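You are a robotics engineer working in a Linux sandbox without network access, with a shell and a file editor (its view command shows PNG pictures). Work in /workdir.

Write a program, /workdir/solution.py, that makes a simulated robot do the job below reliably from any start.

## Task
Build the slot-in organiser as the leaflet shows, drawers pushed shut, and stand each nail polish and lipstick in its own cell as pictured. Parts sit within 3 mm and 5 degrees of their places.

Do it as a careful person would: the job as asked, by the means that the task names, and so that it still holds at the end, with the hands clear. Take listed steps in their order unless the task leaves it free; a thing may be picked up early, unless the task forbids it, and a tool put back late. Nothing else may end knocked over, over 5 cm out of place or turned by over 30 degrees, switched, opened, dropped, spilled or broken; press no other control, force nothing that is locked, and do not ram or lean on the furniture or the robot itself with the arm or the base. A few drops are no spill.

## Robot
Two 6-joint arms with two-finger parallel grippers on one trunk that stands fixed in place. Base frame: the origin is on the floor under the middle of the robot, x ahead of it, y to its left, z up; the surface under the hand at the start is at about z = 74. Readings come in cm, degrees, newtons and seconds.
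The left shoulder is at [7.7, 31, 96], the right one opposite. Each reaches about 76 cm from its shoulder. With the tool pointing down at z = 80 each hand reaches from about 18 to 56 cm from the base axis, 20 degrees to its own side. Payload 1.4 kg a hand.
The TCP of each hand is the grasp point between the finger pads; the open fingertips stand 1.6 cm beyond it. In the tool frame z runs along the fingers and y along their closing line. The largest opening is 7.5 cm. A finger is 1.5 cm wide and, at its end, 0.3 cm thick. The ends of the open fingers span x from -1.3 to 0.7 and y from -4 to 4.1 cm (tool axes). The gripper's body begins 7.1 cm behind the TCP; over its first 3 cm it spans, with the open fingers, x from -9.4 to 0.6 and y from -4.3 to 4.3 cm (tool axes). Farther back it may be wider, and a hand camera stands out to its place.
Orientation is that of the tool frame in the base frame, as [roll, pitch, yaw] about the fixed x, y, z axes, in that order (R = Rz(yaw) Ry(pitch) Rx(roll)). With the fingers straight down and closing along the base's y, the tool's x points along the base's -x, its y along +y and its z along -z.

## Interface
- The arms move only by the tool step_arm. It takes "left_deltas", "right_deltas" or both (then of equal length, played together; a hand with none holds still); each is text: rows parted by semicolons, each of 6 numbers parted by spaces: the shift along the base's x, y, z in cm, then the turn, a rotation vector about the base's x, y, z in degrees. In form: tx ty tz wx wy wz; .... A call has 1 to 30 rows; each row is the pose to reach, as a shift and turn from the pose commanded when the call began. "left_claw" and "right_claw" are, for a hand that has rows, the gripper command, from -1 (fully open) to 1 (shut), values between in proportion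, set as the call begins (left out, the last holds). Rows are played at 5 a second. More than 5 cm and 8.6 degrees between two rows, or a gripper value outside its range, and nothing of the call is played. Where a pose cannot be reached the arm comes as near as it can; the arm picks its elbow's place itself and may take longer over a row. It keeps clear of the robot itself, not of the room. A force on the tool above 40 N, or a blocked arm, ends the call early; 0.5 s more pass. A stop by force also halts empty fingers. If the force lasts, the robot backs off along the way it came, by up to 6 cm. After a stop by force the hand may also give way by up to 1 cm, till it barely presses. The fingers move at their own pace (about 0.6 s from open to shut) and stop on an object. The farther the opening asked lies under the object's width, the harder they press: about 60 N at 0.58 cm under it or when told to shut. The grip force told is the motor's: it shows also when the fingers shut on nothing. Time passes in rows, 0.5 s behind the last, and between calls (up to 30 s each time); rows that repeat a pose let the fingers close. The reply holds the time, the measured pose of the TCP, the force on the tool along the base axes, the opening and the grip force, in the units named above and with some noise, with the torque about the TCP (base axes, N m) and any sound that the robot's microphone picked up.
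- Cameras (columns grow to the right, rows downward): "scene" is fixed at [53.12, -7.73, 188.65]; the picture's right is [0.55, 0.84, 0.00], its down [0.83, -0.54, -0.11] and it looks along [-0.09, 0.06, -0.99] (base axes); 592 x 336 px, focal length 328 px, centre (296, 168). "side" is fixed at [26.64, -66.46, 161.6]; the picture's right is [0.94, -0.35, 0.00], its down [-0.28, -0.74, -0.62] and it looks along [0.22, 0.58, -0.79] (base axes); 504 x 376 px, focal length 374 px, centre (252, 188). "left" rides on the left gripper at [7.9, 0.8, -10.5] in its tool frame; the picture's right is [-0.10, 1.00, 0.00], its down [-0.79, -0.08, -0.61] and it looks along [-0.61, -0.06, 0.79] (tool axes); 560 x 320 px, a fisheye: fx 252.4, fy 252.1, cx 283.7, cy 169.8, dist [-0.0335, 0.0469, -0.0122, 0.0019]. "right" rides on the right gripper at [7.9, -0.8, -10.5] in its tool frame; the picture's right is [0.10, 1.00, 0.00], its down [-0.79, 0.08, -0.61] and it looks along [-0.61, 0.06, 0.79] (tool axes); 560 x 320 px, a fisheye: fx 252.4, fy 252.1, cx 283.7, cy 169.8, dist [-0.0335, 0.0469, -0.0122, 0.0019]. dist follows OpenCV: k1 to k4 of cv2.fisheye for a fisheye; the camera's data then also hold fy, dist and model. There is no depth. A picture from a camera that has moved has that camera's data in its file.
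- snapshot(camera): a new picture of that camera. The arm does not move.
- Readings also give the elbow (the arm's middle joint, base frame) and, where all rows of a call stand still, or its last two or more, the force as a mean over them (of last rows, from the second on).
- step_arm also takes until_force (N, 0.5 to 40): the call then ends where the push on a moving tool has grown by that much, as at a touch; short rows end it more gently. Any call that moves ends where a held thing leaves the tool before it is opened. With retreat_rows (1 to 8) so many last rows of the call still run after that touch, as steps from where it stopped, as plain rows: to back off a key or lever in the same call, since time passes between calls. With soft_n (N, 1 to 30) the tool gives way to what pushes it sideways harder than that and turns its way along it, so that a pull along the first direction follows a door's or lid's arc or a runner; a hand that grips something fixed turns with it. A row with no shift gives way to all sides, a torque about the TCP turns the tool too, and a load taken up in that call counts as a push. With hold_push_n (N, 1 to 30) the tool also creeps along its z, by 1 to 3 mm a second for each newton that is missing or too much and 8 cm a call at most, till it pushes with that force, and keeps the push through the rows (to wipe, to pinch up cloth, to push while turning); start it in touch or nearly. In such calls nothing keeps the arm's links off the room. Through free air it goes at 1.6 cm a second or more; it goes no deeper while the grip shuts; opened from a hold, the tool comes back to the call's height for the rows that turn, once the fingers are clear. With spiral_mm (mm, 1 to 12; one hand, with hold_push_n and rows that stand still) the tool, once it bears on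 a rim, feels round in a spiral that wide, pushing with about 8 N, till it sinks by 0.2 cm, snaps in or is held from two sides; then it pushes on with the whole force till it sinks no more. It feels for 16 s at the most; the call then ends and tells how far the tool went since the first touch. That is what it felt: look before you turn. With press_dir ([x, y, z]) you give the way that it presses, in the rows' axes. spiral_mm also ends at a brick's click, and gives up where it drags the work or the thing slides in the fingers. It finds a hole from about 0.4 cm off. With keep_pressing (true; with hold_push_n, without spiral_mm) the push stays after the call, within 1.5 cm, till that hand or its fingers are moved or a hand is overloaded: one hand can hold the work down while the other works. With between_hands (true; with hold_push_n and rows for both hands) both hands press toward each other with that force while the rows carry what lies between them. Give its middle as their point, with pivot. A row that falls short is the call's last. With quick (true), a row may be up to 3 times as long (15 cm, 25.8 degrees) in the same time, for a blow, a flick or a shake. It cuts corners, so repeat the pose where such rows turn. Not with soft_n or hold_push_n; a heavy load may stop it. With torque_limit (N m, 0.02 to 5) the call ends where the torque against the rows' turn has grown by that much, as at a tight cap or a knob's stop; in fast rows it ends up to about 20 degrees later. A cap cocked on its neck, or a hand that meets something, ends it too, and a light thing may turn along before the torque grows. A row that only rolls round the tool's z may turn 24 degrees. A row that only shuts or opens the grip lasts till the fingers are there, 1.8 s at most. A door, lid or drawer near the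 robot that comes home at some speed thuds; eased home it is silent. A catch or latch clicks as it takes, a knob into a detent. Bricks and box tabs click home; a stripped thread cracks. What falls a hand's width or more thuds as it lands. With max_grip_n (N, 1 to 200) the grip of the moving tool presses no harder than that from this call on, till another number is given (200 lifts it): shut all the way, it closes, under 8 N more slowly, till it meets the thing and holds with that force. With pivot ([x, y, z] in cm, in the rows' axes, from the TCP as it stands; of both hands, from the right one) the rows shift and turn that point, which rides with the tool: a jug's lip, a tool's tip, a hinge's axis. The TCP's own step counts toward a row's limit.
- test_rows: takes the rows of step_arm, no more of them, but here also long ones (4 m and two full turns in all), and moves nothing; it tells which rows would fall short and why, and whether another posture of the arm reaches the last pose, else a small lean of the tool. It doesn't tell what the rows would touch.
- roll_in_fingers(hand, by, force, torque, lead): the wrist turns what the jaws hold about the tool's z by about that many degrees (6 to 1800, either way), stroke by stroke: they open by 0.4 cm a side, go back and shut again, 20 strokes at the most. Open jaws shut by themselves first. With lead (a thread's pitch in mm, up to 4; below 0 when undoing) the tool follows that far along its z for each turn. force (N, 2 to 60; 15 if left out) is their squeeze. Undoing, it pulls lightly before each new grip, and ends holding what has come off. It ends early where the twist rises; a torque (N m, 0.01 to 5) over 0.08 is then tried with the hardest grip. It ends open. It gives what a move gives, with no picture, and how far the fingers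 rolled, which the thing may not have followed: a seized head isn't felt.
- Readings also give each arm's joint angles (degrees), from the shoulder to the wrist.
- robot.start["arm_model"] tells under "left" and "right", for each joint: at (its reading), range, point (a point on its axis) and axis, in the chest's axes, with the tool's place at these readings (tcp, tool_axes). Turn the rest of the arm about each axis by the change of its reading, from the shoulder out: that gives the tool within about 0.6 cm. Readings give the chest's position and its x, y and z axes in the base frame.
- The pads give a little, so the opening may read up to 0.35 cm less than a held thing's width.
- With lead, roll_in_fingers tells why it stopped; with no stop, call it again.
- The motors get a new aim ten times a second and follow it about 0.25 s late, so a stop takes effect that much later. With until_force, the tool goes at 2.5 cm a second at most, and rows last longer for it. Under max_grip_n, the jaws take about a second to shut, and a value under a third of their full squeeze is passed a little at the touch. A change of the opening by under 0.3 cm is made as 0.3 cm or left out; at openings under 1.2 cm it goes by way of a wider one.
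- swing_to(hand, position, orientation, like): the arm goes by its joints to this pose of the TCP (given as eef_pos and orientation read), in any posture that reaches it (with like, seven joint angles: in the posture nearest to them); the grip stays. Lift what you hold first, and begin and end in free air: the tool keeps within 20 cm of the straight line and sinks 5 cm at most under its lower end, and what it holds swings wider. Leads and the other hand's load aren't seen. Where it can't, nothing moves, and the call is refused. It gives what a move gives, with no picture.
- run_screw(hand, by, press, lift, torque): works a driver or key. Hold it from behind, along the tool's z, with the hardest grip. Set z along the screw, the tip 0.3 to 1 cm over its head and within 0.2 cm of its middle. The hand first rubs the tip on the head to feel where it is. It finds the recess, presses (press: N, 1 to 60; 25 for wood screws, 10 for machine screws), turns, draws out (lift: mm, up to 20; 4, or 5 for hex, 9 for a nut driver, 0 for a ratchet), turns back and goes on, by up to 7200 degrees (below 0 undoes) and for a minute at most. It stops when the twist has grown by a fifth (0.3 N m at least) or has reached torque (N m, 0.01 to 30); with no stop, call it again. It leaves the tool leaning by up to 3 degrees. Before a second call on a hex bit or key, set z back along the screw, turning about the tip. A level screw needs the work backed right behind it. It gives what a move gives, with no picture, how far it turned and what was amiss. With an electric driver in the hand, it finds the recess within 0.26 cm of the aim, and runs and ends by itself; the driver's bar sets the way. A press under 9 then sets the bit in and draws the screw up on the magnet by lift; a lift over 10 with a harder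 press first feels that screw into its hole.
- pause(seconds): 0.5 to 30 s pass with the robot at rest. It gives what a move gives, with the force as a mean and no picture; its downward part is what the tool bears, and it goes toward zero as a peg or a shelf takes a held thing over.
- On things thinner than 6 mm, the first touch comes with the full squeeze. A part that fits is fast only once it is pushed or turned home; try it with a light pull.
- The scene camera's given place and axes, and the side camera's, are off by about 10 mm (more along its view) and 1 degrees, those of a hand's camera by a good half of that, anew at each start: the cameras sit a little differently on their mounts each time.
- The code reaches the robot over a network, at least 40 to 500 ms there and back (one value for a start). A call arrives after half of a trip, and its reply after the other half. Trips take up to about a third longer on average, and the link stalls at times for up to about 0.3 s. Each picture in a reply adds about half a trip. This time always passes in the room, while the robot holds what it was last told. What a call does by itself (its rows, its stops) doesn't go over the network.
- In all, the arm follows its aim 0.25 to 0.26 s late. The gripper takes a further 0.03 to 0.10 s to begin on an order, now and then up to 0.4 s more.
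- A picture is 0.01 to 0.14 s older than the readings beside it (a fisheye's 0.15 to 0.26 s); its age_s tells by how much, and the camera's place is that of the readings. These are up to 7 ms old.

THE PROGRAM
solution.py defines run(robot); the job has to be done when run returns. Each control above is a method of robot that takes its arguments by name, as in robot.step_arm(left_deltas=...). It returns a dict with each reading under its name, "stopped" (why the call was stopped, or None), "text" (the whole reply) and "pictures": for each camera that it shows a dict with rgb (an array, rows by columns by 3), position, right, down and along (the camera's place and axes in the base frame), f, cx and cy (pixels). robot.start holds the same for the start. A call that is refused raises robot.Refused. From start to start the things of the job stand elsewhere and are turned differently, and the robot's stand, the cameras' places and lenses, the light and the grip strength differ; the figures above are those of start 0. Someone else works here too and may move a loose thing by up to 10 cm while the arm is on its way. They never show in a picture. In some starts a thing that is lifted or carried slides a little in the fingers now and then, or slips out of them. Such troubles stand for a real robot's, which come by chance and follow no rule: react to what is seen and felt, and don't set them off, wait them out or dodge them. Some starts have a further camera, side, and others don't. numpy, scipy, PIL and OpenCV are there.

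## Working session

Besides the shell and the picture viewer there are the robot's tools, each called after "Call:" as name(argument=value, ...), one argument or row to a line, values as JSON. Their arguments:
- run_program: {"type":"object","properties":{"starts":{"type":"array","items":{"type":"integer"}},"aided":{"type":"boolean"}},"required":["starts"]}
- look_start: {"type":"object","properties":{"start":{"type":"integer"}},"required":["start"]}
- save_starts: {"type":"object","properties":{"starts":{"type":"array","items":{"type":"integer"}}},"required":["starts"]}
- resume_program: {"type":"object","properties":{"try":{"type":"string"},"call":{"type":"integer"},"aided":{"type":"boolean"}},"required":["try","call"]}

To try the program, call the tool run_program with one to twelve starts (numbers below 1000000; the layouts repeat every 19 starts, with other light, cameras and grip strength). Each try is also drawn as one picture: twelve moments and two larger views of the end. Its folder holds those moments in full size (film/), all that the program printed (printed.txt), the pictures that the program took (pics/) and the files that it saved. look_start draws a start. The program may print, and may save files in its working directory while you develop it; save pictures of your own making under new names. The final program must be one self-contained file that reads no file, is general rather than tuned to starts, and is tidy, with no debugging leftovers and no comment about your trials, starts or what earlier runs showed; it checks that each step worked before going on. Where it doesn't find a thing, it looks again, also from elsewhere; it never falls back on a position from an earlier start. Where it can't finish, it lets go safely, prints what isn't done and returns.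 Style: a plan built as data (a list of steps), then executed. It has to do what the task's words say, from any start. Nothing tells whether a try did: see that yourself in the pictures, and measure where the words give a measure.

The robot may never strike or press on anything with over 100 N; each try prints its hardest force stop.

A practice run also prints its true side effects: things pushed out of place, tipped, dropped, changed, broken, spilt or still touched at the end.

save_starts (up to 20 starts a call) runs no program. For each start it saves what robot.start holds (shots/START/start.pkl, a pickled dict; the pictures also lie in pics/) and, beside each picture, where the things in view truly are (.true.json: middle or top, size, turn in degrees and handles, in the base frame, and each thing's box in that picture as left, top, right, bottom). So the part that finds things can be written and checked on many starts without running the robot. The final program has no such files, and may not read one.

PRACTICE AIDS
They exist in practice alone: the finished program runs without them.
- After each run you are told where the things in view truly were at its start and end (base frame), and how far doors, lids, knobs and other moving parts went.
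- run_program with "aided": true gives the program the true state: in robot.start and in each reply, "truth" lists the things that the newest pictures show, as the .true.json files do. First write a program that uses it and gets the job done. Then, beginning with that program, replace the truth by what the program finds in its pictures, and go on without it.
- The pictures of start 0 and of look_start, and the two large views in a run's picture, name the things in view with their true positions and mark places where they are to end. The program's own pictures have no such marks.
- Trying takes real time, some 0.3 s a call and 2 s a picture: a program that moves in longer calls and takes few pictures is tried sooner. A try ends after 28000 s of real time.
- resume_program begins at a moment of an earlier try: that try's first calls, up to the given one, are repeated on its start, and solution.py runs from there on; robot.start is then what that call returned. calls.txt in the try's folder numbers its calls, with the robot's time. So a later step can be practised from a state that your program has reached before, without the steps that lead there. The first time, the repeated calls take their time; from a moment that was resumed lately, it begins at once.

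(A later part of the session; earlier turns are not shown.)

```bash
cd /workdir; cat src/60_world.py
```

```text
# ----------------------------------------------------------------------------------------------
# What is known of the room, and the robot's moves and looks in it
# ----------------------------------------------------------------------------------------------

TABLE, TABLE_LENGTH, LONGEST_ROW = 74.0, 160.0, (4.8, 8.3)

# How far a thing may lie from where it is taken to be: deviations along and about its axes.
ROUGH = np.array([1.2, 1.2, 0.05, 0.2, 0.2, 4.0])
FALLEN = np.array([1.0, 1.0, 1.0, 9.0, 9.0, 6.0])
ALOFT = np.array([0.7, 0.7, 0.7, 3.0, 3.0, 3.0])
STANDING = np.array([0.3, 0.3, 0.05, 0.2, 0.2, 2.0])
IN_HAND = np.array([0.4, 0.05, 0.4, 1.2, 4.0, 1.0])
PINCHED = np.array([0.4, 0.15, 0.3, 4.0, 5.0, 1.5])
RAILED = np.array([0.3, 0.15, 0.03, 3.5, 0.2, 0.5])
LEANING = np.array([0.5, 0.15, 0.03, 7.0, 0.2, 0.5])
RUNNING = np.array([0.1, 0.8, 0.03, 0.2, 0.1, 1.0])
LET_GO = np.array([0.15, 0.15, 0.25, 1.5, 1.5, 1.0])
ON_FLOOR = np.array([0.3, 0.05, 0.02, 0.5, 1.0, 1.0])
SEATED = np.array([0.03, 0.03, 0.03, 0.3, 0.1, 0.1])
DENSITY = {"wood": 0.65, "white": 1.15, "rose": 1.0}


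class Failed(Exception):
    """A step that did not work out."""


class Blocked(Failed):
    """A move that the robot did not finish."""


class Thing:
    """A part: loose in the room, or riding at a pose on a hand or on another part. One that is upset may lie in any way."""

    def __init__(self, name, shape):
        self.name, self.shape = name, shape
        self.on, self.at, self.spread = None, None, np.zeros(6)
        self.pivot, self.ways, self.upset = np.eye(4), GRASPS.get(shape), False
        self.attempts, self.losses, self.missed, self.unchecked = 0, 0, [], None
        low, high = shape.hull
        self.middle = (low + high) / 2
        self.weight = DENSITY.get(shape.material, 0.8) * np.prod(np.diff(shape.boxes, axis=1), -1).sum() / 100
        self.balls = np.vstack([self._filled(b) for b in ([shape.hull] if isinstance(shape, Solid) else shape.boxes)])

    @staticmethod
    def _filled(b):
        radius = min(0.75, (b[1] - b[0]).min() / 2)
        marks = [np.linspace(low + radius, high - radius, math.ceil((high - low - 2 * radius) / 1.6 - 1e-6) + 1)
                 for low, high in b.T]
        return np.array([(*point, radius) for point in itertools.product(*marks)])

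    @property
    def T(self):
        return self.at if self.on is None else self.on.T @ self.at

    @property
    def centre(self):
        return apply(self.T, self.middle)

    @property
    def held(self):
        return isinstance(self.on, Arm)

    def rides_on(self, other):
        return self.on is other or isinstance(self.on, Thing) and self.on.rides_on(other)

    def put(self, on, at, spread, pivot=None, ways=None):
        """Sets where the thing is. Its spread counts about a pivot: the spot at which a hand holds it in one of some
        ways, else its origin, or level axes in its middle if it is upset."""
        self.on, self.at, self.spread, self.ways = on, np.array(at), np.array(spread, float), ways or GRASPS.get(self.shape)
        self.upset &= on is None
        self.pivot = pivot if self.held else pose(self.middle, at[:3, :3].T) if self.upset else np.eye(4)

    def unsettle(self, spread):
        """Widens the spread of a loose thing, which may have been moved a little."""
        if self.on is None:
            self.spread = np.maximum(self.spread, ALOFT / 2.5 if self.upset else spread)


def gaps_to_boxes(balls, T, boxes):
    """The distance from each ball to the boxes of something that stands at T."""
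    points = apply(inv(T), balls[:, :3])[:, None]
    beyond = np.maximum(boxes[:, 0] - points, points - boxes[:, 1])
    distance = np.linalg.norm(np.maximum(beyond, 0), axis=-1) + np.minimum(beyond.max(-1), 0)
    return distance.min(1) - balls[:, 3]


def gaps_to_balls(a, b):
    return (cdist(a[:, :3], b[:, :3]) - b[:, 3]).min(1) - a[:, 3]


class World:
    def __init__(self, robot):
        self.robot = robot
        self.left, self.right = self.arms = [Arm(name, robot.start) for name in ("left", "right")]
        self.things = {name: Thing(name, shape) for name, shape in SHAPES.items()}
        self.fixtures, self.lost, self.top, self.tints, self.scene_shift = [], [], None, {}, np.zeros(3)
        self.site, self.rack_home, self.rack_near, self.kept_free = None, None, None, np.zeros((0, 4))

    def __getitem__(self, name):
        return self.things[name]

    def other(self, arm):
        return self.left if arm is self.right else self.right

    def known(self):
        return [thing for thing in self.things.values() if thing.at is not None]

    def trays(self):
        return [thing for thing in self.known() if thing.shape in (TRAY, RACK)]

    def small(self):
        """The bottles and drawers that stand about."""
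        return [thing for thing in self.known() if thing.on is None and thing.name in POLISHES + LIPSTICKS + DRAWERS]

    def near(self, point, count=6, reach=22.0):
        """The things that stand next to a point."""
        things = [thing for thing in self.known() if not thing.held]
        far = {thing: gaps_to_boxes(np.r_[point, 0][None], thing.T, thing.shape.hull[None])[0] for thing in things}
        return [thing for thing in sorted(things, key=far.get)[:count] if far[thing] < reach]

    def shaded(self, thing):
        """Whether a thing is the base or a panel under the deck."""
        deck = self["deck"]
        below = thing.shape in (BASE, BACK, SIDE) and deck.at is not None and deck.centre[2] > thing.centre[2] + 2
        return below and np.linalg.norm(deck.centre - thing.centre) < 14

    def floor(self, point):
        """The height of what a thing stands on at a point."""
        on_tray = any((np.abs(apply(inv(tray.T), point)[:2]) < tray.shape.hull[1, :2]).all() for tray in self.trays())
        return TABLE + TRAY_FLOOR * on_tray

    def on_table(self, points):
        """How far points lie inside the table's edge."""
        return -(points[..., :2] @ self.top[:, :2].T + self.top[:, 2]).max(-1)

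    def play(self, arm, readings, push=(0, 0, 0), spot=(0, 0, 0), rest=0, claw=None, nudges=()):
        """Takes a hand through readings, one for each row, while its push changes to the one given; nudges add
        to the push row by row."""
        shares = np.r_[np.minimum(1, np.arange(1, len(readings) + 1) / min(len(readings), 5)), np.ones(rest)][:, None]
        pushes, spots = arm.push + shares * (push - arm.push), arm.spot + shares * (spot - arm.spot)
        pushes[:len(nudges)] += np.reshape(nudges, (-1, 3))
        rows = [arm.sent]
        for T in map(arm.command, list(readings) + [readings[-1]] * rest, pushes, spots):
            count = 1 + int(max(np.array(apart(rows[-1], T)) / LONGEST_ROW))
            rows += [blend(rows[-1], T, (k + 1) / count) for k in range(count)]
        arm.push, arm.spot, arm.aim = np.array(push, float), np.array(spot, float), readings[-1]
        for first in range(1, len(rows), 30):
            self._send(arm, rows[first:first + 30], claw)

    def _send(self, arm, rows, claw):
        deltas = [np.r_[T[:3, 3] - arm.sent[:3, 3], rotvec(T[:3, :3] @ arm.sent[:3, :3].T)] for T in rows]
        arguments = {arm.name + "_deltas": ";".join(" ".join(f"{v:.4f}" for v in row) for row in deltas)}
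        if claw is not None:
            arguments[arm.name + "_claw"] = claw
        self._order(arm, rows[-1], self.robot.step_arm, arguments)

    def _order(self, arm, last, control, arguments):
        try:
            reply = control(**arguments)
        except self.robot.Refused as refusal:
            arm.aim = arm.read.copy()
            raise Blocked(str(refusal)) from refusal
        for each in self.arms:
            each.take(reply)
        arm.sent = last
        if reply["stopped"] or "as far as the arm can" in reply["text"]:
            arm.aim, arm.push, arm.trim, arm.adrift = arm.read.copy(), np.zeros(3), np.zeros(3), True
            arm.sent = arm.read.copy() if reply["stopped"] else arm.command(arm.read, arm.push, arm.spot)
            raise Blocked(reply["stopped"] or f"the {arm.name} arm could not go on")

    def move(self, arm, poses, pace=1.0, turning=4.0, rest=2, **pushing):
        """Moves a hand through true poses, on straight lines."""
        self.play(arm, paced(arm.aim, [arm.reading(T) for T in poses], pace, turning), rest=rest, **pushing)

    def glide(self, arm, poses, pace=1.0, turning=4.0, learning=0.5):
        """Moves a hand through free air, and learns by how much it misses its aim."""
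        self.move(arm, poses, pace, turning, rest=3)
        miss = arm.aim[:3, 3] - arm.read[:3, 3]
        if np.linalg.norm(miss) > 1.4:
            self.back_off(arm)
            raise Failed(f"something is in the way of the {arm.name} hand")
        arm.trim = np.clip(arm.trim + learning * miss, -0.7, 0.7)

    def back_off(self, arm):
        """Raises a hand into free air and there names its pose outright, as the shifts may have drifted from it."""
        self.move(arm, [arm.within_reach(shift(z=2) @ arm.T)], 0.6)
        angles = Rotation.from_matrix(arm.sent[:3, :3]).as_euler("xyz", degrees=True)
        arm.adrift = False
        self._order(arm, arm.sent, self.robot.swing_to, {"hand": arm.name, "position": arm.sent[:3, 3].tolist(),
                                                         "orientation": angles.tolist(), "like": arm.angles})

    def relax(self, arm):
        """Lets a hand stay where it has got to, without pushing."""
        self.play(arm, [blend(arm.aim, arm.read, share) for share in (0.5, 1)], rest=1)

    def grip(self, arm, opening):
        """Sets the fingers to an opening; at 0 they shut on what is between them."""
        if not opening or abs(opening - arm.opening) > 0.3:
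            claw = float(np.clip(1 - 2 * opening / 7.55, -1, 1))
            self.play(arm, [arm.aim], arm.push, arm.spot, rest=1 if opening > arm.opening else 3, claw=claw)

    def picture(self, camera, balance=False):
        picture = Picture(self.robot.snapshot(camera=camera)["pictures"][camera])
        if balance:
            self.tints.setdefault(camera, []).extend(table_tint(picture))
        if self.tints.get(camera):
            picture.balance(np.median(self.tints[camera], 0))
        return picture

    def calibrate(self, arm, pictures):
        """Finds where a hand's camera sits, from the outline of its fingers at given openings."""
        node, tool, fit = Node(arm.given_mount), Node(np.eye(4)), Fit()
        fit.tie(node, None, arm.given_mount, [0.55, 0.55, 0.55, 0.45, 0.45, 0.45])
        for picture, opening in pictures:
            fit.see(Body(picture, node), [Body(Fingers(opening), tool)])
        fit.sweep(40).sweep(10).refine()
        arm.mount = node.T
        return fit.support()[0] > 0.8

    def gaps(self, balls, but=()):
        """For each ball the distance (up to 5) to the table, the walls, the trunk and what no hand holds."""
        least = np.min([balls[:, 2] - balls[:, 3] - TABLE, trunk_gaps(balls, balls[:, 3]) + 0.5]
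                       + [arm.wall_gaps(balls, balls[:, 3]) for arm in self.arms], 0)
        return self.gaps_to_things(balls, but, least)

    def gaps_to_things(self, balls, but=(), least=5.0):
        least = np.minimum(least, np.full(len(balls), 5.0))
        for thing in self.known() + self.fixtures:
            if thing not in but and not thing.held:
                T = thing.T
                close = gaps_to_boxes(balls, T, thing.shape.hull[None]) < least
                least[close] = np.minimum(least[close], gaps_to_boxes(balls[close], T, thing.shape.boxes))
        return least

    def implausible(self, thing, T):
        """How far a thing at a pose would sink into others, float over them or lie beyond the table's edge."""
        gap = self.gaps(moved(T, thing.balls), [thing] + self.fixtures).min()
        return ramp(-gap, 0.3, 1.5) + ramp(gap, 0.8, 4.0) + ramp(self.on_table(apply(T, thing.middle)), 0, -3)

    def room(self, poses, balls, but=()):
        """The least gap that balls riding on each of many poses leave to what stands about."""
        points = np.swapaxes(poses[:, :3, :3] @ balls[:, :3].T, 1, 2) + poses[:, None, :3, 3]
        every = np.c_[points.reshape(-1, 3), np.tile(balls[:, 3], len(poses))]
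        return self.gaps(every, but).reshape(len(poses), len(balls)).min(1)

    def look(self, arms, things):
        """Takes a picture with each of these hands and fits the hands and these things to them."""
        return sighting(self, {arm: self.hand_picture(arm) for arm in arms}, things)

    def hand_picture(self, arm, balance=False):
        picture = self.picture(arm.name, balance)
        arm.read = picture.T @ inv(arm.given_mount)
        return picture


class Sight:
    """Pictures of the hands' cameras taken at one moment, and what they tell about hands and things. With `wider`
    over 1, the hands and what they hold are sought farther from where they are taken to be."""

    def __init__(self, world, pictures, things, wider=1.0):
        self.world, self.wider = world, wider
        self.things = [thing for thing in things if thing.at is not None]
        self.nodes = {each: Node(each.T) for each in world.arms + world.known()}
        self.views = {arm: Body(picture, self.nodes[arm], arm.mount) for arm, picture in pictures.items()}
        self.bodies = {thing: Body(thing.shape, self.nodes[thing], shaded=world.shaded(thing)) for thing in world.known()}
        near = [thing for thing in world.known() if thing not in self.things
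                and any(np.linalg.norm(thing.centre - other.centre) < 22 for other in self.things)]
        self.screens = [self.bodies[thing] for thing in near]
        self.screens += [Body(Gripper(arm.opening), self.nodes[arm]) for arm in world.arms]
        self.last, self.alone, self.shown, self.strays = None, {}, {}, []

    def _see(self, fit, arms, things, bodies=None):
        rest = [self.bodies[thing] for thing in self.things if thing not in things]
        for arm in arms:
            fit.see(self.views[arm], bodies or [self.bodies[thing] for thing in things], rest + self.screens)
        return fit

    def _sweep(self, fit, mover, radius, tries):
        """Sweeps for a hand or a thing, and takes along what rides on it."""
        before = self.nodes[mover].T
        for reach in (radius, 20)[:1 + (radius > 45)]:
            fit.sweep(round(reach), tries)
        for thing in self.bodies:
            if thing.rides_on(mover):
                self.nodes[thing].T = self.nodes[mover].T @ inv(before) @ self.nodes[thing].T

    def _spread(self, thing):
        if thing in self.strays:
            return FALLEN if thing.upset else ROUGH * (1.2, 1.2, 1, 1, 1, 1.5)
        widest = np.minimum(4 * thing.spread, IN_HAND * self.wider / 1.5)
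        return np.maximum(thing.spread, widest) if thing.held and self.wider > 1 else thing.spread

    def _tie(self, fit, thing):
        fit.tie(self.nodes[thing], self.nodes.get(thing.on), thing.at, self._spread(thing), thing.pivot)

    def _sweep_hand(self, arm):
        standing = [thing for thing in self.things if not thing.held]
        loose = min([thing.spread[:2].max() for thing in standing if thing.on is None], default=0.0)
        spread = arm.spread(self.wider) + rotated(np.diag([loose, loose, 0, 0, 0, loose * 2]) ** 2, arm.read[:3, :3].T)
        size, fit = math.sqrt(np.diag(spread) @ [1, 1, 1, 0.1, 0.1, 0.1] / 3), Fit()
        fit.tie(self.nodes[arm], None, arm.T, spread)
        self._see(fit, [arm], standing)
        if arm.holds in self.things:
            held = Body(arm.holds.shape, self.nodes[arm], inv(self.nodes[arm].T) @ self.nodes[arm.holds].T)
            self._see(fit, [other for other in self.views if other is not arm], [arm.holds], [held])
        if size > 0.1:
            self._sweep(fit, arm, min(70, 8 + 30 * size), 1200 if self.wider == 1 else 3600)

    def _sweep_thing(self, thing, arms):
        spread, fit = self._spread(thing), Fit()
        size = spread[:3].max() + 0.1 * spread[3:].max()
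        if size > 0.35:
            self._tie(fit, thing)
            self._sweep(self._see(fit, arms, [thing]), thing, min(40, 6 + 20 * size), 600)

    def fit(self):
        """Sweeps for each hand, then for each uncertain thing, and refines all together. A loose thing that does not
        show among others that do is sought farther off."""
        for arm in sorted(self.views, key=lambda each: each.holds is not None):
            if arm.holds in self.things and len(self.views) > 1:
                self._sweep_thing(arm.holds, [arm])
            self._sweep_hand(arm)
        for thing in self.things:
            if thing.held or len(self.things) > 1:
                self._sweep_thing(thing, self.views)
        self.settle()
        if any(self.sure(thing, 30) for thing in self.things if not thing.held):
            self.strays = [thing for thing in self.things
                           if thing.on is None and self.shown[thing][0] < 0.5 and self.shown[thing][1] > 20]
        for thing in self.strays:
            self._sweep_thing(thing, self.views)
        return self.settle() if self.strays else self

    def settle(self):
        self.last = fit = Fit()
        for arm in self.views:
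            fit.tie(self.nodes[arm], None, arm.T, arm.spread(self.wider))
        for thing in self.things:
            self._tie(fit, thing)
        self._see(fit, self.views, self.things).refine()
        self.alone = {thing: fit.support(self.bodies[thing]) for thing in self.things}
        for thing in self.things:
            shares, pieces = np.array([self.alone[each] for each in self.things if each is thing or each.rides_on(thing)]).T
            self.shown[thing] = (shares @ pieces / max(pieces.sum(), 1e-6), pieces.sum())
        return self

    def borne_out(self):
        """How well the worst of the pictures, and what the hands hold, agree with the fit."""
        shares = [self.last.support(view=view) for view in self.views.values()]
        shares += [np.add(self.shown[thing], (0.25 * isinstance(thing.shape, Round), 0))
                   for thing in self.things if thing.held]
        return min([share for share, pieces in shares if pieces > 15], default=0.0)

    def merit(self):
        """By how many pieces the fit is borne out rather than not."""
        share, pieces = self.last.support()
        return (share - 0.45) * pieces

    def sure(self, thing, pieces=15):
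        """Whether a thing, with what it carries, showed where it was fitted."""
        least = (0.42 if isinstance(thing.shape, Round) else 0.58) + 0.1 * (thing in self.strays)
        return (np.array([self.shown[thing], self.alone[thing]]) > [(least, pieces), (0.7, 40)]).all(1).any()

    def placed(self, arm):
        """Whether the pictures tell where a hand is: by what it sees, or by what it is seen to hold."""
        shares = [self.last.support(self.bodies[thing], self.views[arm]) for thing in self.things if not thing.held]
        shares += [self.last.support(self.bodies[arm.holds], view) for other, view in self.views.items()
                   if arm.holds in self.things and other is not arm and self.placed(other)]
        return self.last.support(view=self.views[arm])[0] > 0.45 and any(s > 0.62 and n > 15 for s, n in shares)

    def adopt(self):
        """Takes over the hands and the things that were well seen."""
        for arm in filter(self.placed, self.views):
            arm.learn(self.nodes[arm].T, self.last.doubt(self.nodes[arm]))
        for thing in filter(self.sure, self.things):
            node = self.nodes[thing]
            thing.at = node.T if thing.on is None else inv(self.nodes[thing.on].T) @ node.T
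            if thing.on is None:
                to_pivot = adjoint(inv(thing.pivot))
                left = np.sqrt(np.diag(to_pivot @ self.last.doubt(node) @ to_pivot.T))
                thing.spread = np.minimum(self._spread(thing), np.maximum(left, [0.1, 0.1, 0.03, 0.1, 0.1, 0.4]))
            elif thing.held and len(self.views) > 1:
                thing.spread = np.minimum(thing.spread, IN_HAND / 2.5)
        return self


def sighting(world, pictures, things):
    """The best fit to some pictures; one that agrees with nothing is left out."""
    sight = Sight(world, pictures, things).fit()
    if sight.borne_out() < 0.68:
        wide = Sight(world, pictures, things, 2.5).fit()
        sight = wide if wide.last.support()[0] > sight.last.support()[0] + 0.04 else sight
    good = {arm: picture for arm, picture in pictures.items() if arm.holds or sight.placed(arm)}
    return sighting(world, good, things) if 0 < len(good) < len(pictures) else sight
```

```bash
cd /workdir; cat src/80_strokes.py src/82_handling.py
```

```text
# ----------------------------------------------------------------------------------------------
# How each part is worked into its place. Poses, pushes (N) and spots are in the axes of that place.
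# ----------------------------------------------------------------------------------------------

# The part goes to a pose and pushes there at one of its spots, while it is shaken by so much along and about its
# axes; afterwards that spot has to lie under a height. The first stroke of each list is in free air and is lined up
# by sight.
Stroke = collections.namedtuple("Stroke", "at push spot rows shake under",
                                defaults=((0, 0, 0), (0, 0, 0), 5, (0, 0, 0, 0, 0, 0), np.inf))


def back_panel_strokes(end, face):
    """A lower corner finds the groove, slides to its end, and the rest of the edge follows it down."""
    corner = np.array([10.1 * end, 0.3 * face, 0])
    tilted, pitched = about(corner, (-6 * face, 4 * end, 0)), about(corner, (0, 4 * end, 0))
    return [Stroke(shift(-0.45 * end, -0.3 * face, 1.5) @ tilted),
            Stroke(shift(-0.45 * end, -0.3 * face, 0.7) @ tilted, (0, 0, -1.2), corner),
            Stroke(shift(-0.45 * end, 0.15 * face, 0.4) @ tilted, (0, 0.8 * face, -1.2), corner, 8),
            Stroke(shift(-0.2 * end, 0, 0.1) @ pitched, (0.8 * end, 0, -1.2), corner, 6, under=0.55),
            Stroke(shift(0.1 * end, 0, 0) @ about(corner, (0, 2.6 * end, 0)), (1.0 * end, 0, -1.5), corner, 6),
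            Stroke(shift(0.1 * end, 0, 0), (1.0 * end, 0, -3), (0, 0, 0), 12, (0, 0, 0, 2, 0, 1)),
            Stroke(np.eye(4), (0, 0, -5), (0, 0, 0), 10, (0.1, 0, 0, 1, 0, 0.5))]


def side_panel_strokes(end, face):
    """The panel's body finds the back panel's slot, sinks to its floor, and slides forward till its own slot drops
    over the back panel."""
    joint = np.array([GROOVE_Y - SIDE_Y, 0, 0])
    edge = np.array([2.6, 0.3 * face, 0])
    rolled, pitched = about(edge, (-6 * face, 0, 0)), about(joint, (0, 8, 0))
    return [Stroke(shift(1.0, -0.3 * face, 6.7) @ rolled),
            Stroke(shift(1.0, -0.3 * face, 6.0) @ rolled, (0, 0, -1.0), edge),
            Stroke(shift(1.0, 0.15 * face, 5.8) @ rolled, (0, 1.2 * face, -1.0), edge, 8),
            Stroke(shift(1.0, 0, 5.3), (0, 0, -1.0), edge, 10, (0, 0.15, 0, 1.5, 0, 1), under=5.7),
            Stroke(shift(0.9, 0, 2.9) @ pitched, (0, 0, -0.8), joint, 8, under=3.4),
            Stroke(shift(-0.35, 0, 2.8) @ pitched, (-0.8, 0, -0.8), joint, 14),
            Stroke(shift(0, 0, 2.3), (0, 0, -1.0), joint, 14, (0.1, 0.15, 0, 1.5, 0, 0), under=2.7),
            Stroke(shift(0, 0, 0.7), (0, 0, -1.2), (0, 0, 0), 10, (0, 0, 0, 1, 1, 0), under=1.3),
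            Stroke(np.eye(4), (0, 0, -1.2), (0, 0, 0), 24, (0.15, 0, 0, 1, 1, 2.5)),
            Stroke(np.eye(4), (0, 0, -5), (0, 0, 0), 8, (0, 0, 0, 0.7, 0.7, 0.5))]


def deck_strokes(end, face):
    """The front tips of the side panels find their grooves one after the other, and the grooves' ends; then the
    deck comes down on the back panel."""
    tip, front = np.array([GROOVE_X * end, -4.4, 0]), np.array([0, -4.4, 0])
    tilted, pitched = about(tip, (4, 4 * end, 0)), about(front, (4, 0, 0))
    return [Stroke(shift(0.3 * end, -0.5, 1.3) @ tilted),
            Stroke(shift(0.3 * end, -0.5, 0.45) @ tilted, (0, 0, -1.2), tip),
            Stroke(shift(-0.25 * end, -0.5, 0.3) @ tilted, (-1.2 * end, 0, -1.2), tip, 10),
            Stroke(shift(0, -0.5, 0.15) @ pitched, (0, 0, -1.5), front, 20, (0.2, 0, 0, 0, 0, 0)),
            Stroke(shift(0, 0.1, 0.1) @ pitched, (0, 1.2, -1.2), front, 10),
            Stroke(np.eye(4), (0, 0.5, -2), (0, 2, 0), 24, (0, 0.2, 0, 0, 0, 0.7)),
            Stroke(np.eye(4), (0, 0, -5), (0, 1, 0), 10, (0.1, 0.1, 0, 1, 0.7, 0.4))]


def long_divider_strokes(end, face):
    """One end dips into the well and finds its notch from inside; then the other end is shaken into its own."""
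    tip = np.array([8.85 * end, 0, 0])
    pitched = about(tip, (0, 6 * end, 0))
    return [Stroke(shift(-0.8 * end, 0, 3.0) @ pitched),
            Stroke(shift(-0.8 * end, 0, 1.4) @ pitched),
            Stroke(shift(0.05 * end, 0, 1.4) @ pitched, (1.2 * end, 0, 0), tip + UP, 20, (0, 0.3, 0, 0, 0, 0)),
            Stroke(shift(0.05 * end, 0, 1.4), (1.5 * end, 0, -1), tip, 24, (0, 0, 0, 0, 0, 2)),
            Stroke(np.eye(4), (0, 0, -1.5), (0, 0, 0), 10, (0, 0, 0, 2, 1, 0.5)),
            Stroke(np.eye(4), (0, 0, -5), (0, 0, 0), 6)]


def short_divider_strokes(end, face):
    """The divider's body finds the long divider's slot; one end dips and finds its notch, and the other follows."""
    edge, tip = np.array([0.9 * end, 0.2 * face, 0]), np.array([4.15 * end, 0, 0])
    rolled, pitched = about(edge, (-7 * face, 0, 0)), about(edge, (0, 8 * end, 0))
    return [Stroke(shift(-0.9 * end, -0.2 * face, 3.7) @ rolled),
            Stroke(shift(-0.9 * end, -0.2 * face, 2.9) @ rolled, (0, 0, -1.2), edge),
            Stroke(shift(-0.9 * end, 0.15 * face, 2.7) @ rolled, (0, 1.2 * face, -1.2), edge, 8),
            Stroke(shift(-0.9 * end, 0, 2.1) @ pitched, (0, 0, -1.2), edge, 10, (0, 0.15, 0, 1.5, 0, 1), under=2.7),
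            Stroke(shift(0, 0, 2.1) @ pitched, (1.2 * end, 0, 0), tip + UP, 20, (0, 0, 0, 0, 0, 3)),
            Stroke(shift(0, 0, 1.3), (1.0 * end, 0, -1.2), (0, 0, 0), 14, (0, 0, 0, 1.5, 0, 1.5)),
            Stroke(shift(0, 0, 0.5), (0, 0, -1.2), (0, 0, 0), 16, (0.2, 0, 0, 1.5, 1.5, 0)),
            Stroke(np.eye(4), (0, 0, -5), (0, 0, 0), 8, (0, 0, 0, 1, 1, 1))]


def drawer_strokes(end, face):
    """The drawer's rear edge is set on the base's lip under the deck; one corner leads into the bay and finds its
    side; then the drawer slides in as far as the fingers allow."""
    heel, corner = np.array([0, 4.9, 0]), np.array([4.1 * end, 4.9, 0])
    raised, askew = about(heel, (9, 0, 0)), about(corner, (0, 0, 5 * end))
    return [Stroke(shift(0, -11, 0.6)),
            Stroke(shift(-0.35 * end, -8.55, 0.6) @ raised, (0, 0.2, 0), heel, 10),
            Stroke(shift(-0.35 * end, -8.5, 0.05) @ raised, (0, 0.3, -0.6), heel),
            Stroke(shift(-0.35 * end, -8.3, -0.05) @ askew, (0, 0.2, -0.6), heel, 6),
            Stroke(shift(-0.35 * end, -7.65, -0.05) @ askew, (0, 0.3, -0.5), heel),
            Stroke(shift(0.15 * end, -7.65, -0.05) @ askew, (0.8 * end, 0.2, -0.5), corner, 6),
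            Stroke(shift(0.1 * end, -7.3, -0.05), (0.6 * end, 0.5, -0.5), heel, 14, (0.2, 0, 0, 0, 0, 0)),
            Stroke(shift(0, -6.0, 0), (0, 0.5, -0.3), heel, 10, (0.15, 0, 0, 0, 0, 1)),
            Stroke(shift(0, -3.2, 0), (0, 0.5, 0), heel, 12, (0, 0, 0, 0, 0, 1))]


def bottle_strokes(end, face):
    return [Stroke(shift(z=3.8)), Stroke(shift(z=0.7), rows=7), Stroke(np.eye(4), (0, 0, -1.3), rows=7)]


STROKES = {BACK: back_panel_strokes, SIDE: side_panel_strokes, DECK: deck_strokes, LONG: long_divider_strokes,
           SHORT: short_divider_strokes, DRAWER: drawer_strokes,
           **{SHAPES[name]: bottle_strokes for name in POLISHES + LIPSTICKS}}


def variants(shape):
    """The lists of strokes for a part, with either end and either face leading."""
    ends = (1, -1) if isinstance(shape, Solid) else (1,)
    faces = (1,) if shape in (DECK, LONG, DRAWER) else ends
    return [STROKES[shape](end, face) for end in ends for face in faces]


def courses(shape):
    return [[stroke.at for stroke in strokes] for strokes in variants(shape)]


def stations(shape):
    """A rough course: where a part is, untilted, at the first and at the last of its strokes."""
    strokes = STROKES[shape](0, 0)
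    return [[pose(strokes[0].at[:3, 3]), strokes[-1].at]]


def place_on_base(name):
    parent, at = PLACES[name]
    return at if parent == "base" else place_on_base(parent) @ at


# ----------------------------------------------------------------------------------------------
# Taking, dragging and setting down
# ----------------------------------------------------------------------------------------------

LIFTED = [[shift(z=2), np.eye(4)]]


class Lost(Failed):
    """A thing is not where it was taken to be."""

    def __init__(self, thing):
        super().__init__(f"the {thing.name} is not where it was")
        self.thing = thing


def company(world, *things):
    """These things, what carries them, and their neighbours."""
    group = list(things) + world.near(things[-1].centre, 7)
    for thing in group:
        if isinstance(thing.on, Thing):
            group.append(thing.on)
    return list(dict.fromkeys(group))


def behold(world, arms, *things):
    """Looks at things and their neighbours; the things have to show."""
    sight = world.look(arms, company(world, *things)).adopt()
    for thing in reversed(things):
        if not sight.sure(thing, pieces=8):
            raise Lost(thing)
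    return sight


def hover(world, arm, thing, at, then):
    """Brings a hand to a pose given in a thing's axes, by sight, as long as it can go on from there to another."""
    for _ in range(3):
        if arm.slack(thing.T @ np.array([at, then])).min() < 0:
            raise NoWay(f"the {thing.name} is just out of reach")
        world.glide(arm, [thing.T @ at])
        behold(world, [arm], thing)
        if apart(arm.T, thing.T @ at)[0] < 0.6:
            break


def reach_for(world, arm, thing, ways, grip, up=UP, press=0.0, shut=0.0):
    """Brings the open fingers round a thing from one of its sides, to a grip, both given in its axes; presses them down
    with so many newtons and shuts them. Gives the hand's pose before they shut."""
    top = (corners(thing.shape.hull) @ up).max()
    if thing.shape is RACK:
        top = TRAY_FLOOR + (3 if world["middle divider"].on is thing else RAIL)
    closing = unit(grip[:3, 1] - up * (grip[:3, 1] @ up))
    back = unit(closing * (grip[:3, 2] @ closing) - grip[:3, 2])
    depth = (top - apply(grip, TIP * UP) @ up + 0.5) / (back @ up) + 0.3
    make_room(world, arm, [thing.T @ grip])
    approach(world, arm, shift(z=1.5) @ thing.T @ pose((depth + 2.5) * back) @ grip)
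    thing.unsettle(STANDING)
    behold(world, [arm], thing)
    world.grip(arm, ways.opening)
    for aside in (0, 0.2, -0.2):
        hover(world, arm, thing, pose(depth * back + aside * closing) @ grip, grip)
        poses = [thing.T @ pose(far * back + aside * closing) @ grip for far in (depth - 0.6, 0)]
        above = thing.T[:3, :3] @ up
        world.move(arm, poses, 0.6, push=-press * above, spot=TIP * UP)
        before = arm.T
        if (arm.read - arm.aim)[:3, 3] @ above < 0.45:
            world.grip(arm, shut)
            if -min(0.45, ways.width * 0.6) < arm.opening - ways.width < 0.35 + 0.8 * abs(grip[:3, 1] @ up):
                return before
            world.grip(arm, ways.opening)
        world.move(arm, [pose(thing.T[:3, :3] @ back * depth) @ arm.T])
        thing.unsettle(STANDING)
        thing.spread = np.maximum(thing.spread, LEANING * (thing.on is world["rack"]))
    thing.missed.append(grip)
    raise Failed(f"the fingers did not shut on the {thing.name}")


def seize(world, thing, hold):
    """Shuts a hand on a thing, which it then holds."""
    arm, ways = hold.arm, hold.ways
    grip, at = hold.take @ ways.taken[hold.index, hold.slant], ways.spots[hold.index]
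    press = 1.5 * (thing.upset and ways is not GRASPS[thing.shape])
    before = reach_for(world, arm, thing, ways, grip, (hold.take @ at)[:3, 2], press)
    miss = offset(thing.T @ grip, before) * (1, 0, 1, 0, 1, 0)
    thing.put(arm, inv(ways.held[hold.index] @ step(miss)), IN_HAND, at, ways)
    arm.holds = thing


def pick(world, thing, hold):
    """Takes a thing and draws it clear of what it stood on or in."""
    seated = thing.rides_on(world["base"])
    seize(world, thing, hold)
    if seated:
        withdraw(world, hold.arm)
    else:
        world.move(hold.arm, [pose(0.9 * ((thing.T @ thing.pivot)[:3, 2] + UP)) @ hold.arm.T], 0.5)


def slipped(arm):
    """Whether what a hand is taken to hold has left its fingers."""
    return arm.holds is not None and arm.opening < arm.holds.ways.width * 0.4


def seat_of(world, thing):
    parent, at = PLACES[thing.name]
    return world[parent].T @ at


def way_out(thing):
    return np.array([0, -1.0, 0]) if thing.shape is DRAWER else UP


def withdraw(world, arm):
    """Draws a held part straight out of its place, to where its strokes begin."""
    thing, seat = arm.holds, seat_of(world, arm.holds)
    back = np.abs(way_out(thing)) * (variants(thing.shape)[0][0].at - inv(seat) @ thing.T)[:3, 3]
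    world.move(arm, [pose(seat[:3, :3] @ back) @ arm.T], 0.5)


def let_go(world, arm, on, at, spread):
    """Opens the fingers round what they hold, which now rests at a pose on something, and draws them back."""
    thing, ways, arm.holds = arm.holds, arm.holds.ways, None
    thing.put(on, at, spread)
    world.grip(arm, ways.width + 1.2)
    world.move(arm, [drawn_back(arm.T)], 0.8)


def drawn_back(T):
    return shift(z=0.7) @ T @ shift(z=-3.3)


def parking_spots(world, thing):
    """Free places for a part on the table or on the tray, the best first, with their costs. The spot at which it is held
    faces up."""
    stance = resting_on(thing, pose(R=thing.pivot[:3, :3].T))
    outline = apply(stance, corners(thing.shape.hull))[:, :2]
    margin = 0.9 if tilt_of(stance) < 1 else 3.0
    low, high = outline.min(0) - margin, outline.max(0) + margin
    radius = min(2.5, (high - low).min() / 2)
    marks = [np.linspace(a + radius, b - radius, math.ceil((b - a - 2 * radius) / 4 - 1e-6) + 1) for a, b in zip(low, high)]
    feet = np.array([(x, y, 1, radius) for x, y in itertools.product(*marks)])
    yaws = [0] if isinstance(thing.shape, Round) and tilt_of(stance) < 1 else range(0, 360, 30)
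    spots = np.array([flat(x, y, z, yaw) for x in range(26, 66, 2) for y in range(-70, 70, 2)
                      for z in [world.floor((x, y, TABLE))] for yaw in yaws])
    balls, tray = np.vstack([moved(T, feet) for T in spots]), world["tray"]
    gaps = [gaps_to_boxes(balls, other.T, other.shape.hull[None]) for other in world.known() + world.fixtures
            if other not in (thing, tray) and not other.held]
    kept = world.kept_free[world.kept_free[:, 2] - world.kept_free[:, 3] < TABLE + 9.5]
    gaps += [cKDTree(kept[kept[:, 3].round() == size, :2]).query(balls[:, :2])[0] - radius - max(1, size - 1)
             for size in np.unique(kept[:, 3].round())] + [world.on_table(balls) - 3.5]
    inside = (tray.shape.hull[1, :2] - np.abs(apply(inv(tray.T), balls[:, :3])[:, :2])).min(1)
    gaps += [4 * (np.where(balls[:, 2] > TABLE + 1.25, inside, -inside) - radius)]
    gap = np.min(gaps, 0).reshape(len(spots), -1).min(1)
    spots, gap = spots[gap > 1], gap[gap > 1]
    costs = 6 / gap + 0.04 * np.linalg.norm(spots[:, :3, 3] - thing.centre, axis=1)
    best = np.argsort(costs)[:1500]
    return spots[best] @ stance, costs[best]


def onward(world, thing, spots):
    """The costs of carrying a part on from each of some places to where it belongs."""
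    ways, goal = GRASPS[thing.shape], world.site @ place_on_base(thing.name)
    costs = [giving(arm, ways, spots, LIFTED).min(1) + giving(arm, ways, goal, stations(thing.shape)).min(0) + ways.costs
             for arm in world.arms]
    return np.minimum(np.min(costs, (0, 2)), 12 + 0.2 * np.linalg.norm(spots[:, :3, 3] - goal[:3, 3], axis=1))


def park(world, thing):
    """Sets a part down at a free place from which it can be taken to where it belongs."""
    if thing.upset:
        take_up(world, thing)
    ways, (spots, costs) = thing.ways, parking_spots(world, thing)
    costs += onward(world, thing, spots)
    if thing.held:
        poses = spots[:, None] @ ways.turns @ inv(thing.at)
        now = crowding(world, strain(thing.on, poses, 2), shift(z=0.35) @ poses, ways.width + 1.2, [thing])
        spots, costs = spots @ ways.turns[now.argmin(1)], costs + now.min(1)
    else:
        costs += np.min([giving(arm, ways, spots, LIFTED).min(1) + taking(arm, ways, thing.T).min((0, 2)) + ways.costs
                         for arm in world.arms], (0, 2))
    for T in spots[np.argsort(costs)[:min(8, np.isfinite(costs).sum())]]:
        hold = None if thing.held else choose(world, thing, T, LIFTED)
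        if hold:
            pick(world, thing, hold)
        if thing.held:
            return set_down(world, thing.on, T @ hold.give if hold else T)
    raise Failed(f"no free place for the {thing.name}")


def set_down(world, arm, T):
    thing = arm.holds
    approach(world, arm, shift(z=2) @ T @ inv(thing.at))
    world.look([arm], company(world, thing)).adopt()
    world.move(arm, [shift(z=0.4) @ T @ inv(thing.at)], 0.6)
    world.move(arm, [T @ inv(thing.at)], 0.15, push=-1.5 * UP)
    world.relax(arm)
    thing.upset = tilt_of(T) > 1
    let_go(world, arm, None, levelled(thing.T, T, thing.middle), ROUGH / 2)
    behold(world, [arm], thing)


def in_the_way(world, balls, margin=1.0):
    return [thing for thing in world.small() if gaps_to_boxes(balls, thing.T, thing.shape.hull[None]).min() < margin]


def clear(world, balls, but=()):
    """Parks the bottles and drawers that stand among some balls."""
    kept, world.kept_free = world.kept_free, np.vstack([world.kept_free, balls])
    try:
        for thing in in_the_way(world, balls):
            if thing not in but:
                park(world, thing)
    finally:
        world.kept_free = kept


def glide_path(start, goal, via=None, long_way=False):
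    """Poses on the table from one to another: straight, or by a point at which all the turning is done."""
    angle = wrap(yaw_of(goal) - yaw_of(start))
    angle -= long_way * math.copysign(360, angle)
    marks = [np.r_[start[:2, 3], 0], np.r_[goal[:2, 3], angle]]
    if via is not None:
        marks[1:1] = [np.r_[via, 0], np.r_[via, angle]]
    rows = [marks[0]]
    for a, b in zip(marks, marks[1:]):
        rows += list(np.linspace(a, b, math.ceil(np.linalg.norm((b - a) / (2.5, 2.5, 12))) + 1)[1:])
    return np.array([flat(x, y, TABLE, yaw_of(start) + yaw) for x, y, yaw in rows])


def drags(world, thing, path, crowded):
    """The cheapest series of grips that drag a thing along a path: their cost, and for each the arm, the grip and
    the poses."""
    ways, but = GRASPS[thing.shape], [thing, world["middle divider"]] + world.small()
    grips = ways.taken.reshape(-1, 4, 4)
    fixed = (ways.costs[:, None] + ways.slant_costs).ravel() + shyness(thing, grips)
    poses = path[:, None] @ grips
    costs = np.array([strain(arm, poses, 1.5) + fixed for arm in world.arms])
    if crowded:
        costs[costs > np.sort(costs, axis=2)[:, :, 150:151]] = np.inf
        costs = np.array([crowding(world, each, shift(z=0.9) @ poses, ways.opening, but) for each in costs])
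    plans = {len(path) - 1: (0.0, [])}
    for first in reversed(range(len(path) - 1)):
        worst, plans[first] = np.maximum.accumulate(costs[:, first:], axis=1), (np.inf, [])
        for last in range(first + 1, len(path)):
            side, k = np.unravel_index(np.argmin(worst[:, last - first]), worst[:, 0].shape)
            cost = 3 + worst[side, last - first, k] + plans[last][0]
            if cost < plans[first][0]:
                plans[first] = (cost, [(world.arms[side], grips[k], path[first:last + 1])] + plans[last][1])
    return plans[0]


def drag(world, thing, arm, grip, path, pull):
    """Pinches a lip or a rail of a thing and slides it along a path, pulling with so many newtons."""
    riders = [other for other in world.small() if world.floor(other.centre) > TABLE and thing.shape is RACK
              and (np.abs(apply(inv(thing.T), other.centre)[:2]) < thing.shape.hull[1, :2]).all()]
    swept = [moved(T, thing.balls) for T in path]
    hand = np.vstack([moved(T @ grip @ shift(z=-back), hand_balls(OPEN / 2)) for T in path for back in (0, 3)])
    first = len(hand) // len(path)
    clear(world, np.vstack(swept + [hand]), but=set(riders) - set(in_the_way(world, hand[:first], 0.5)))
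    riders = [other for other in riders if other.T[2, 3] > TABLE + 0.25]
    press, shut = (3.5, GRASPS[RACK].width - 0.22) if thing.shape is RACK else (1.0, 0.0)
    reach_for(world, arm, thing, thing.ways, grip, UP, press, shut)
    before, held = thing.T, inv(arm.T) @ thing.T
    way = pull * unit(path[-1][:3, 3] - path[0][:3, 3])
    try:
        world.move(arm, [T @ inv(held) for T in path[1:]], 0.9, 3.5, push=way - press * UP, spot=TIP * UP)
    finally:
        now = arm.T @ held
        thing.put(None, flat(*now[:2, 3], TABLE, yaw_of(now)), ROUGH / 2)
        for other in riders:
            other.put(None, thing.T @ inv(before) @ other.T, ROUGH / 2)
        world.relax(arm)
        world.grip(arm, thing.ways.opening)
        world.move(arm, [arm.within_reach(shift(z=1.5) @ arm.T @ shift(z=-4))])
    behold(world, [arm], thing)
```

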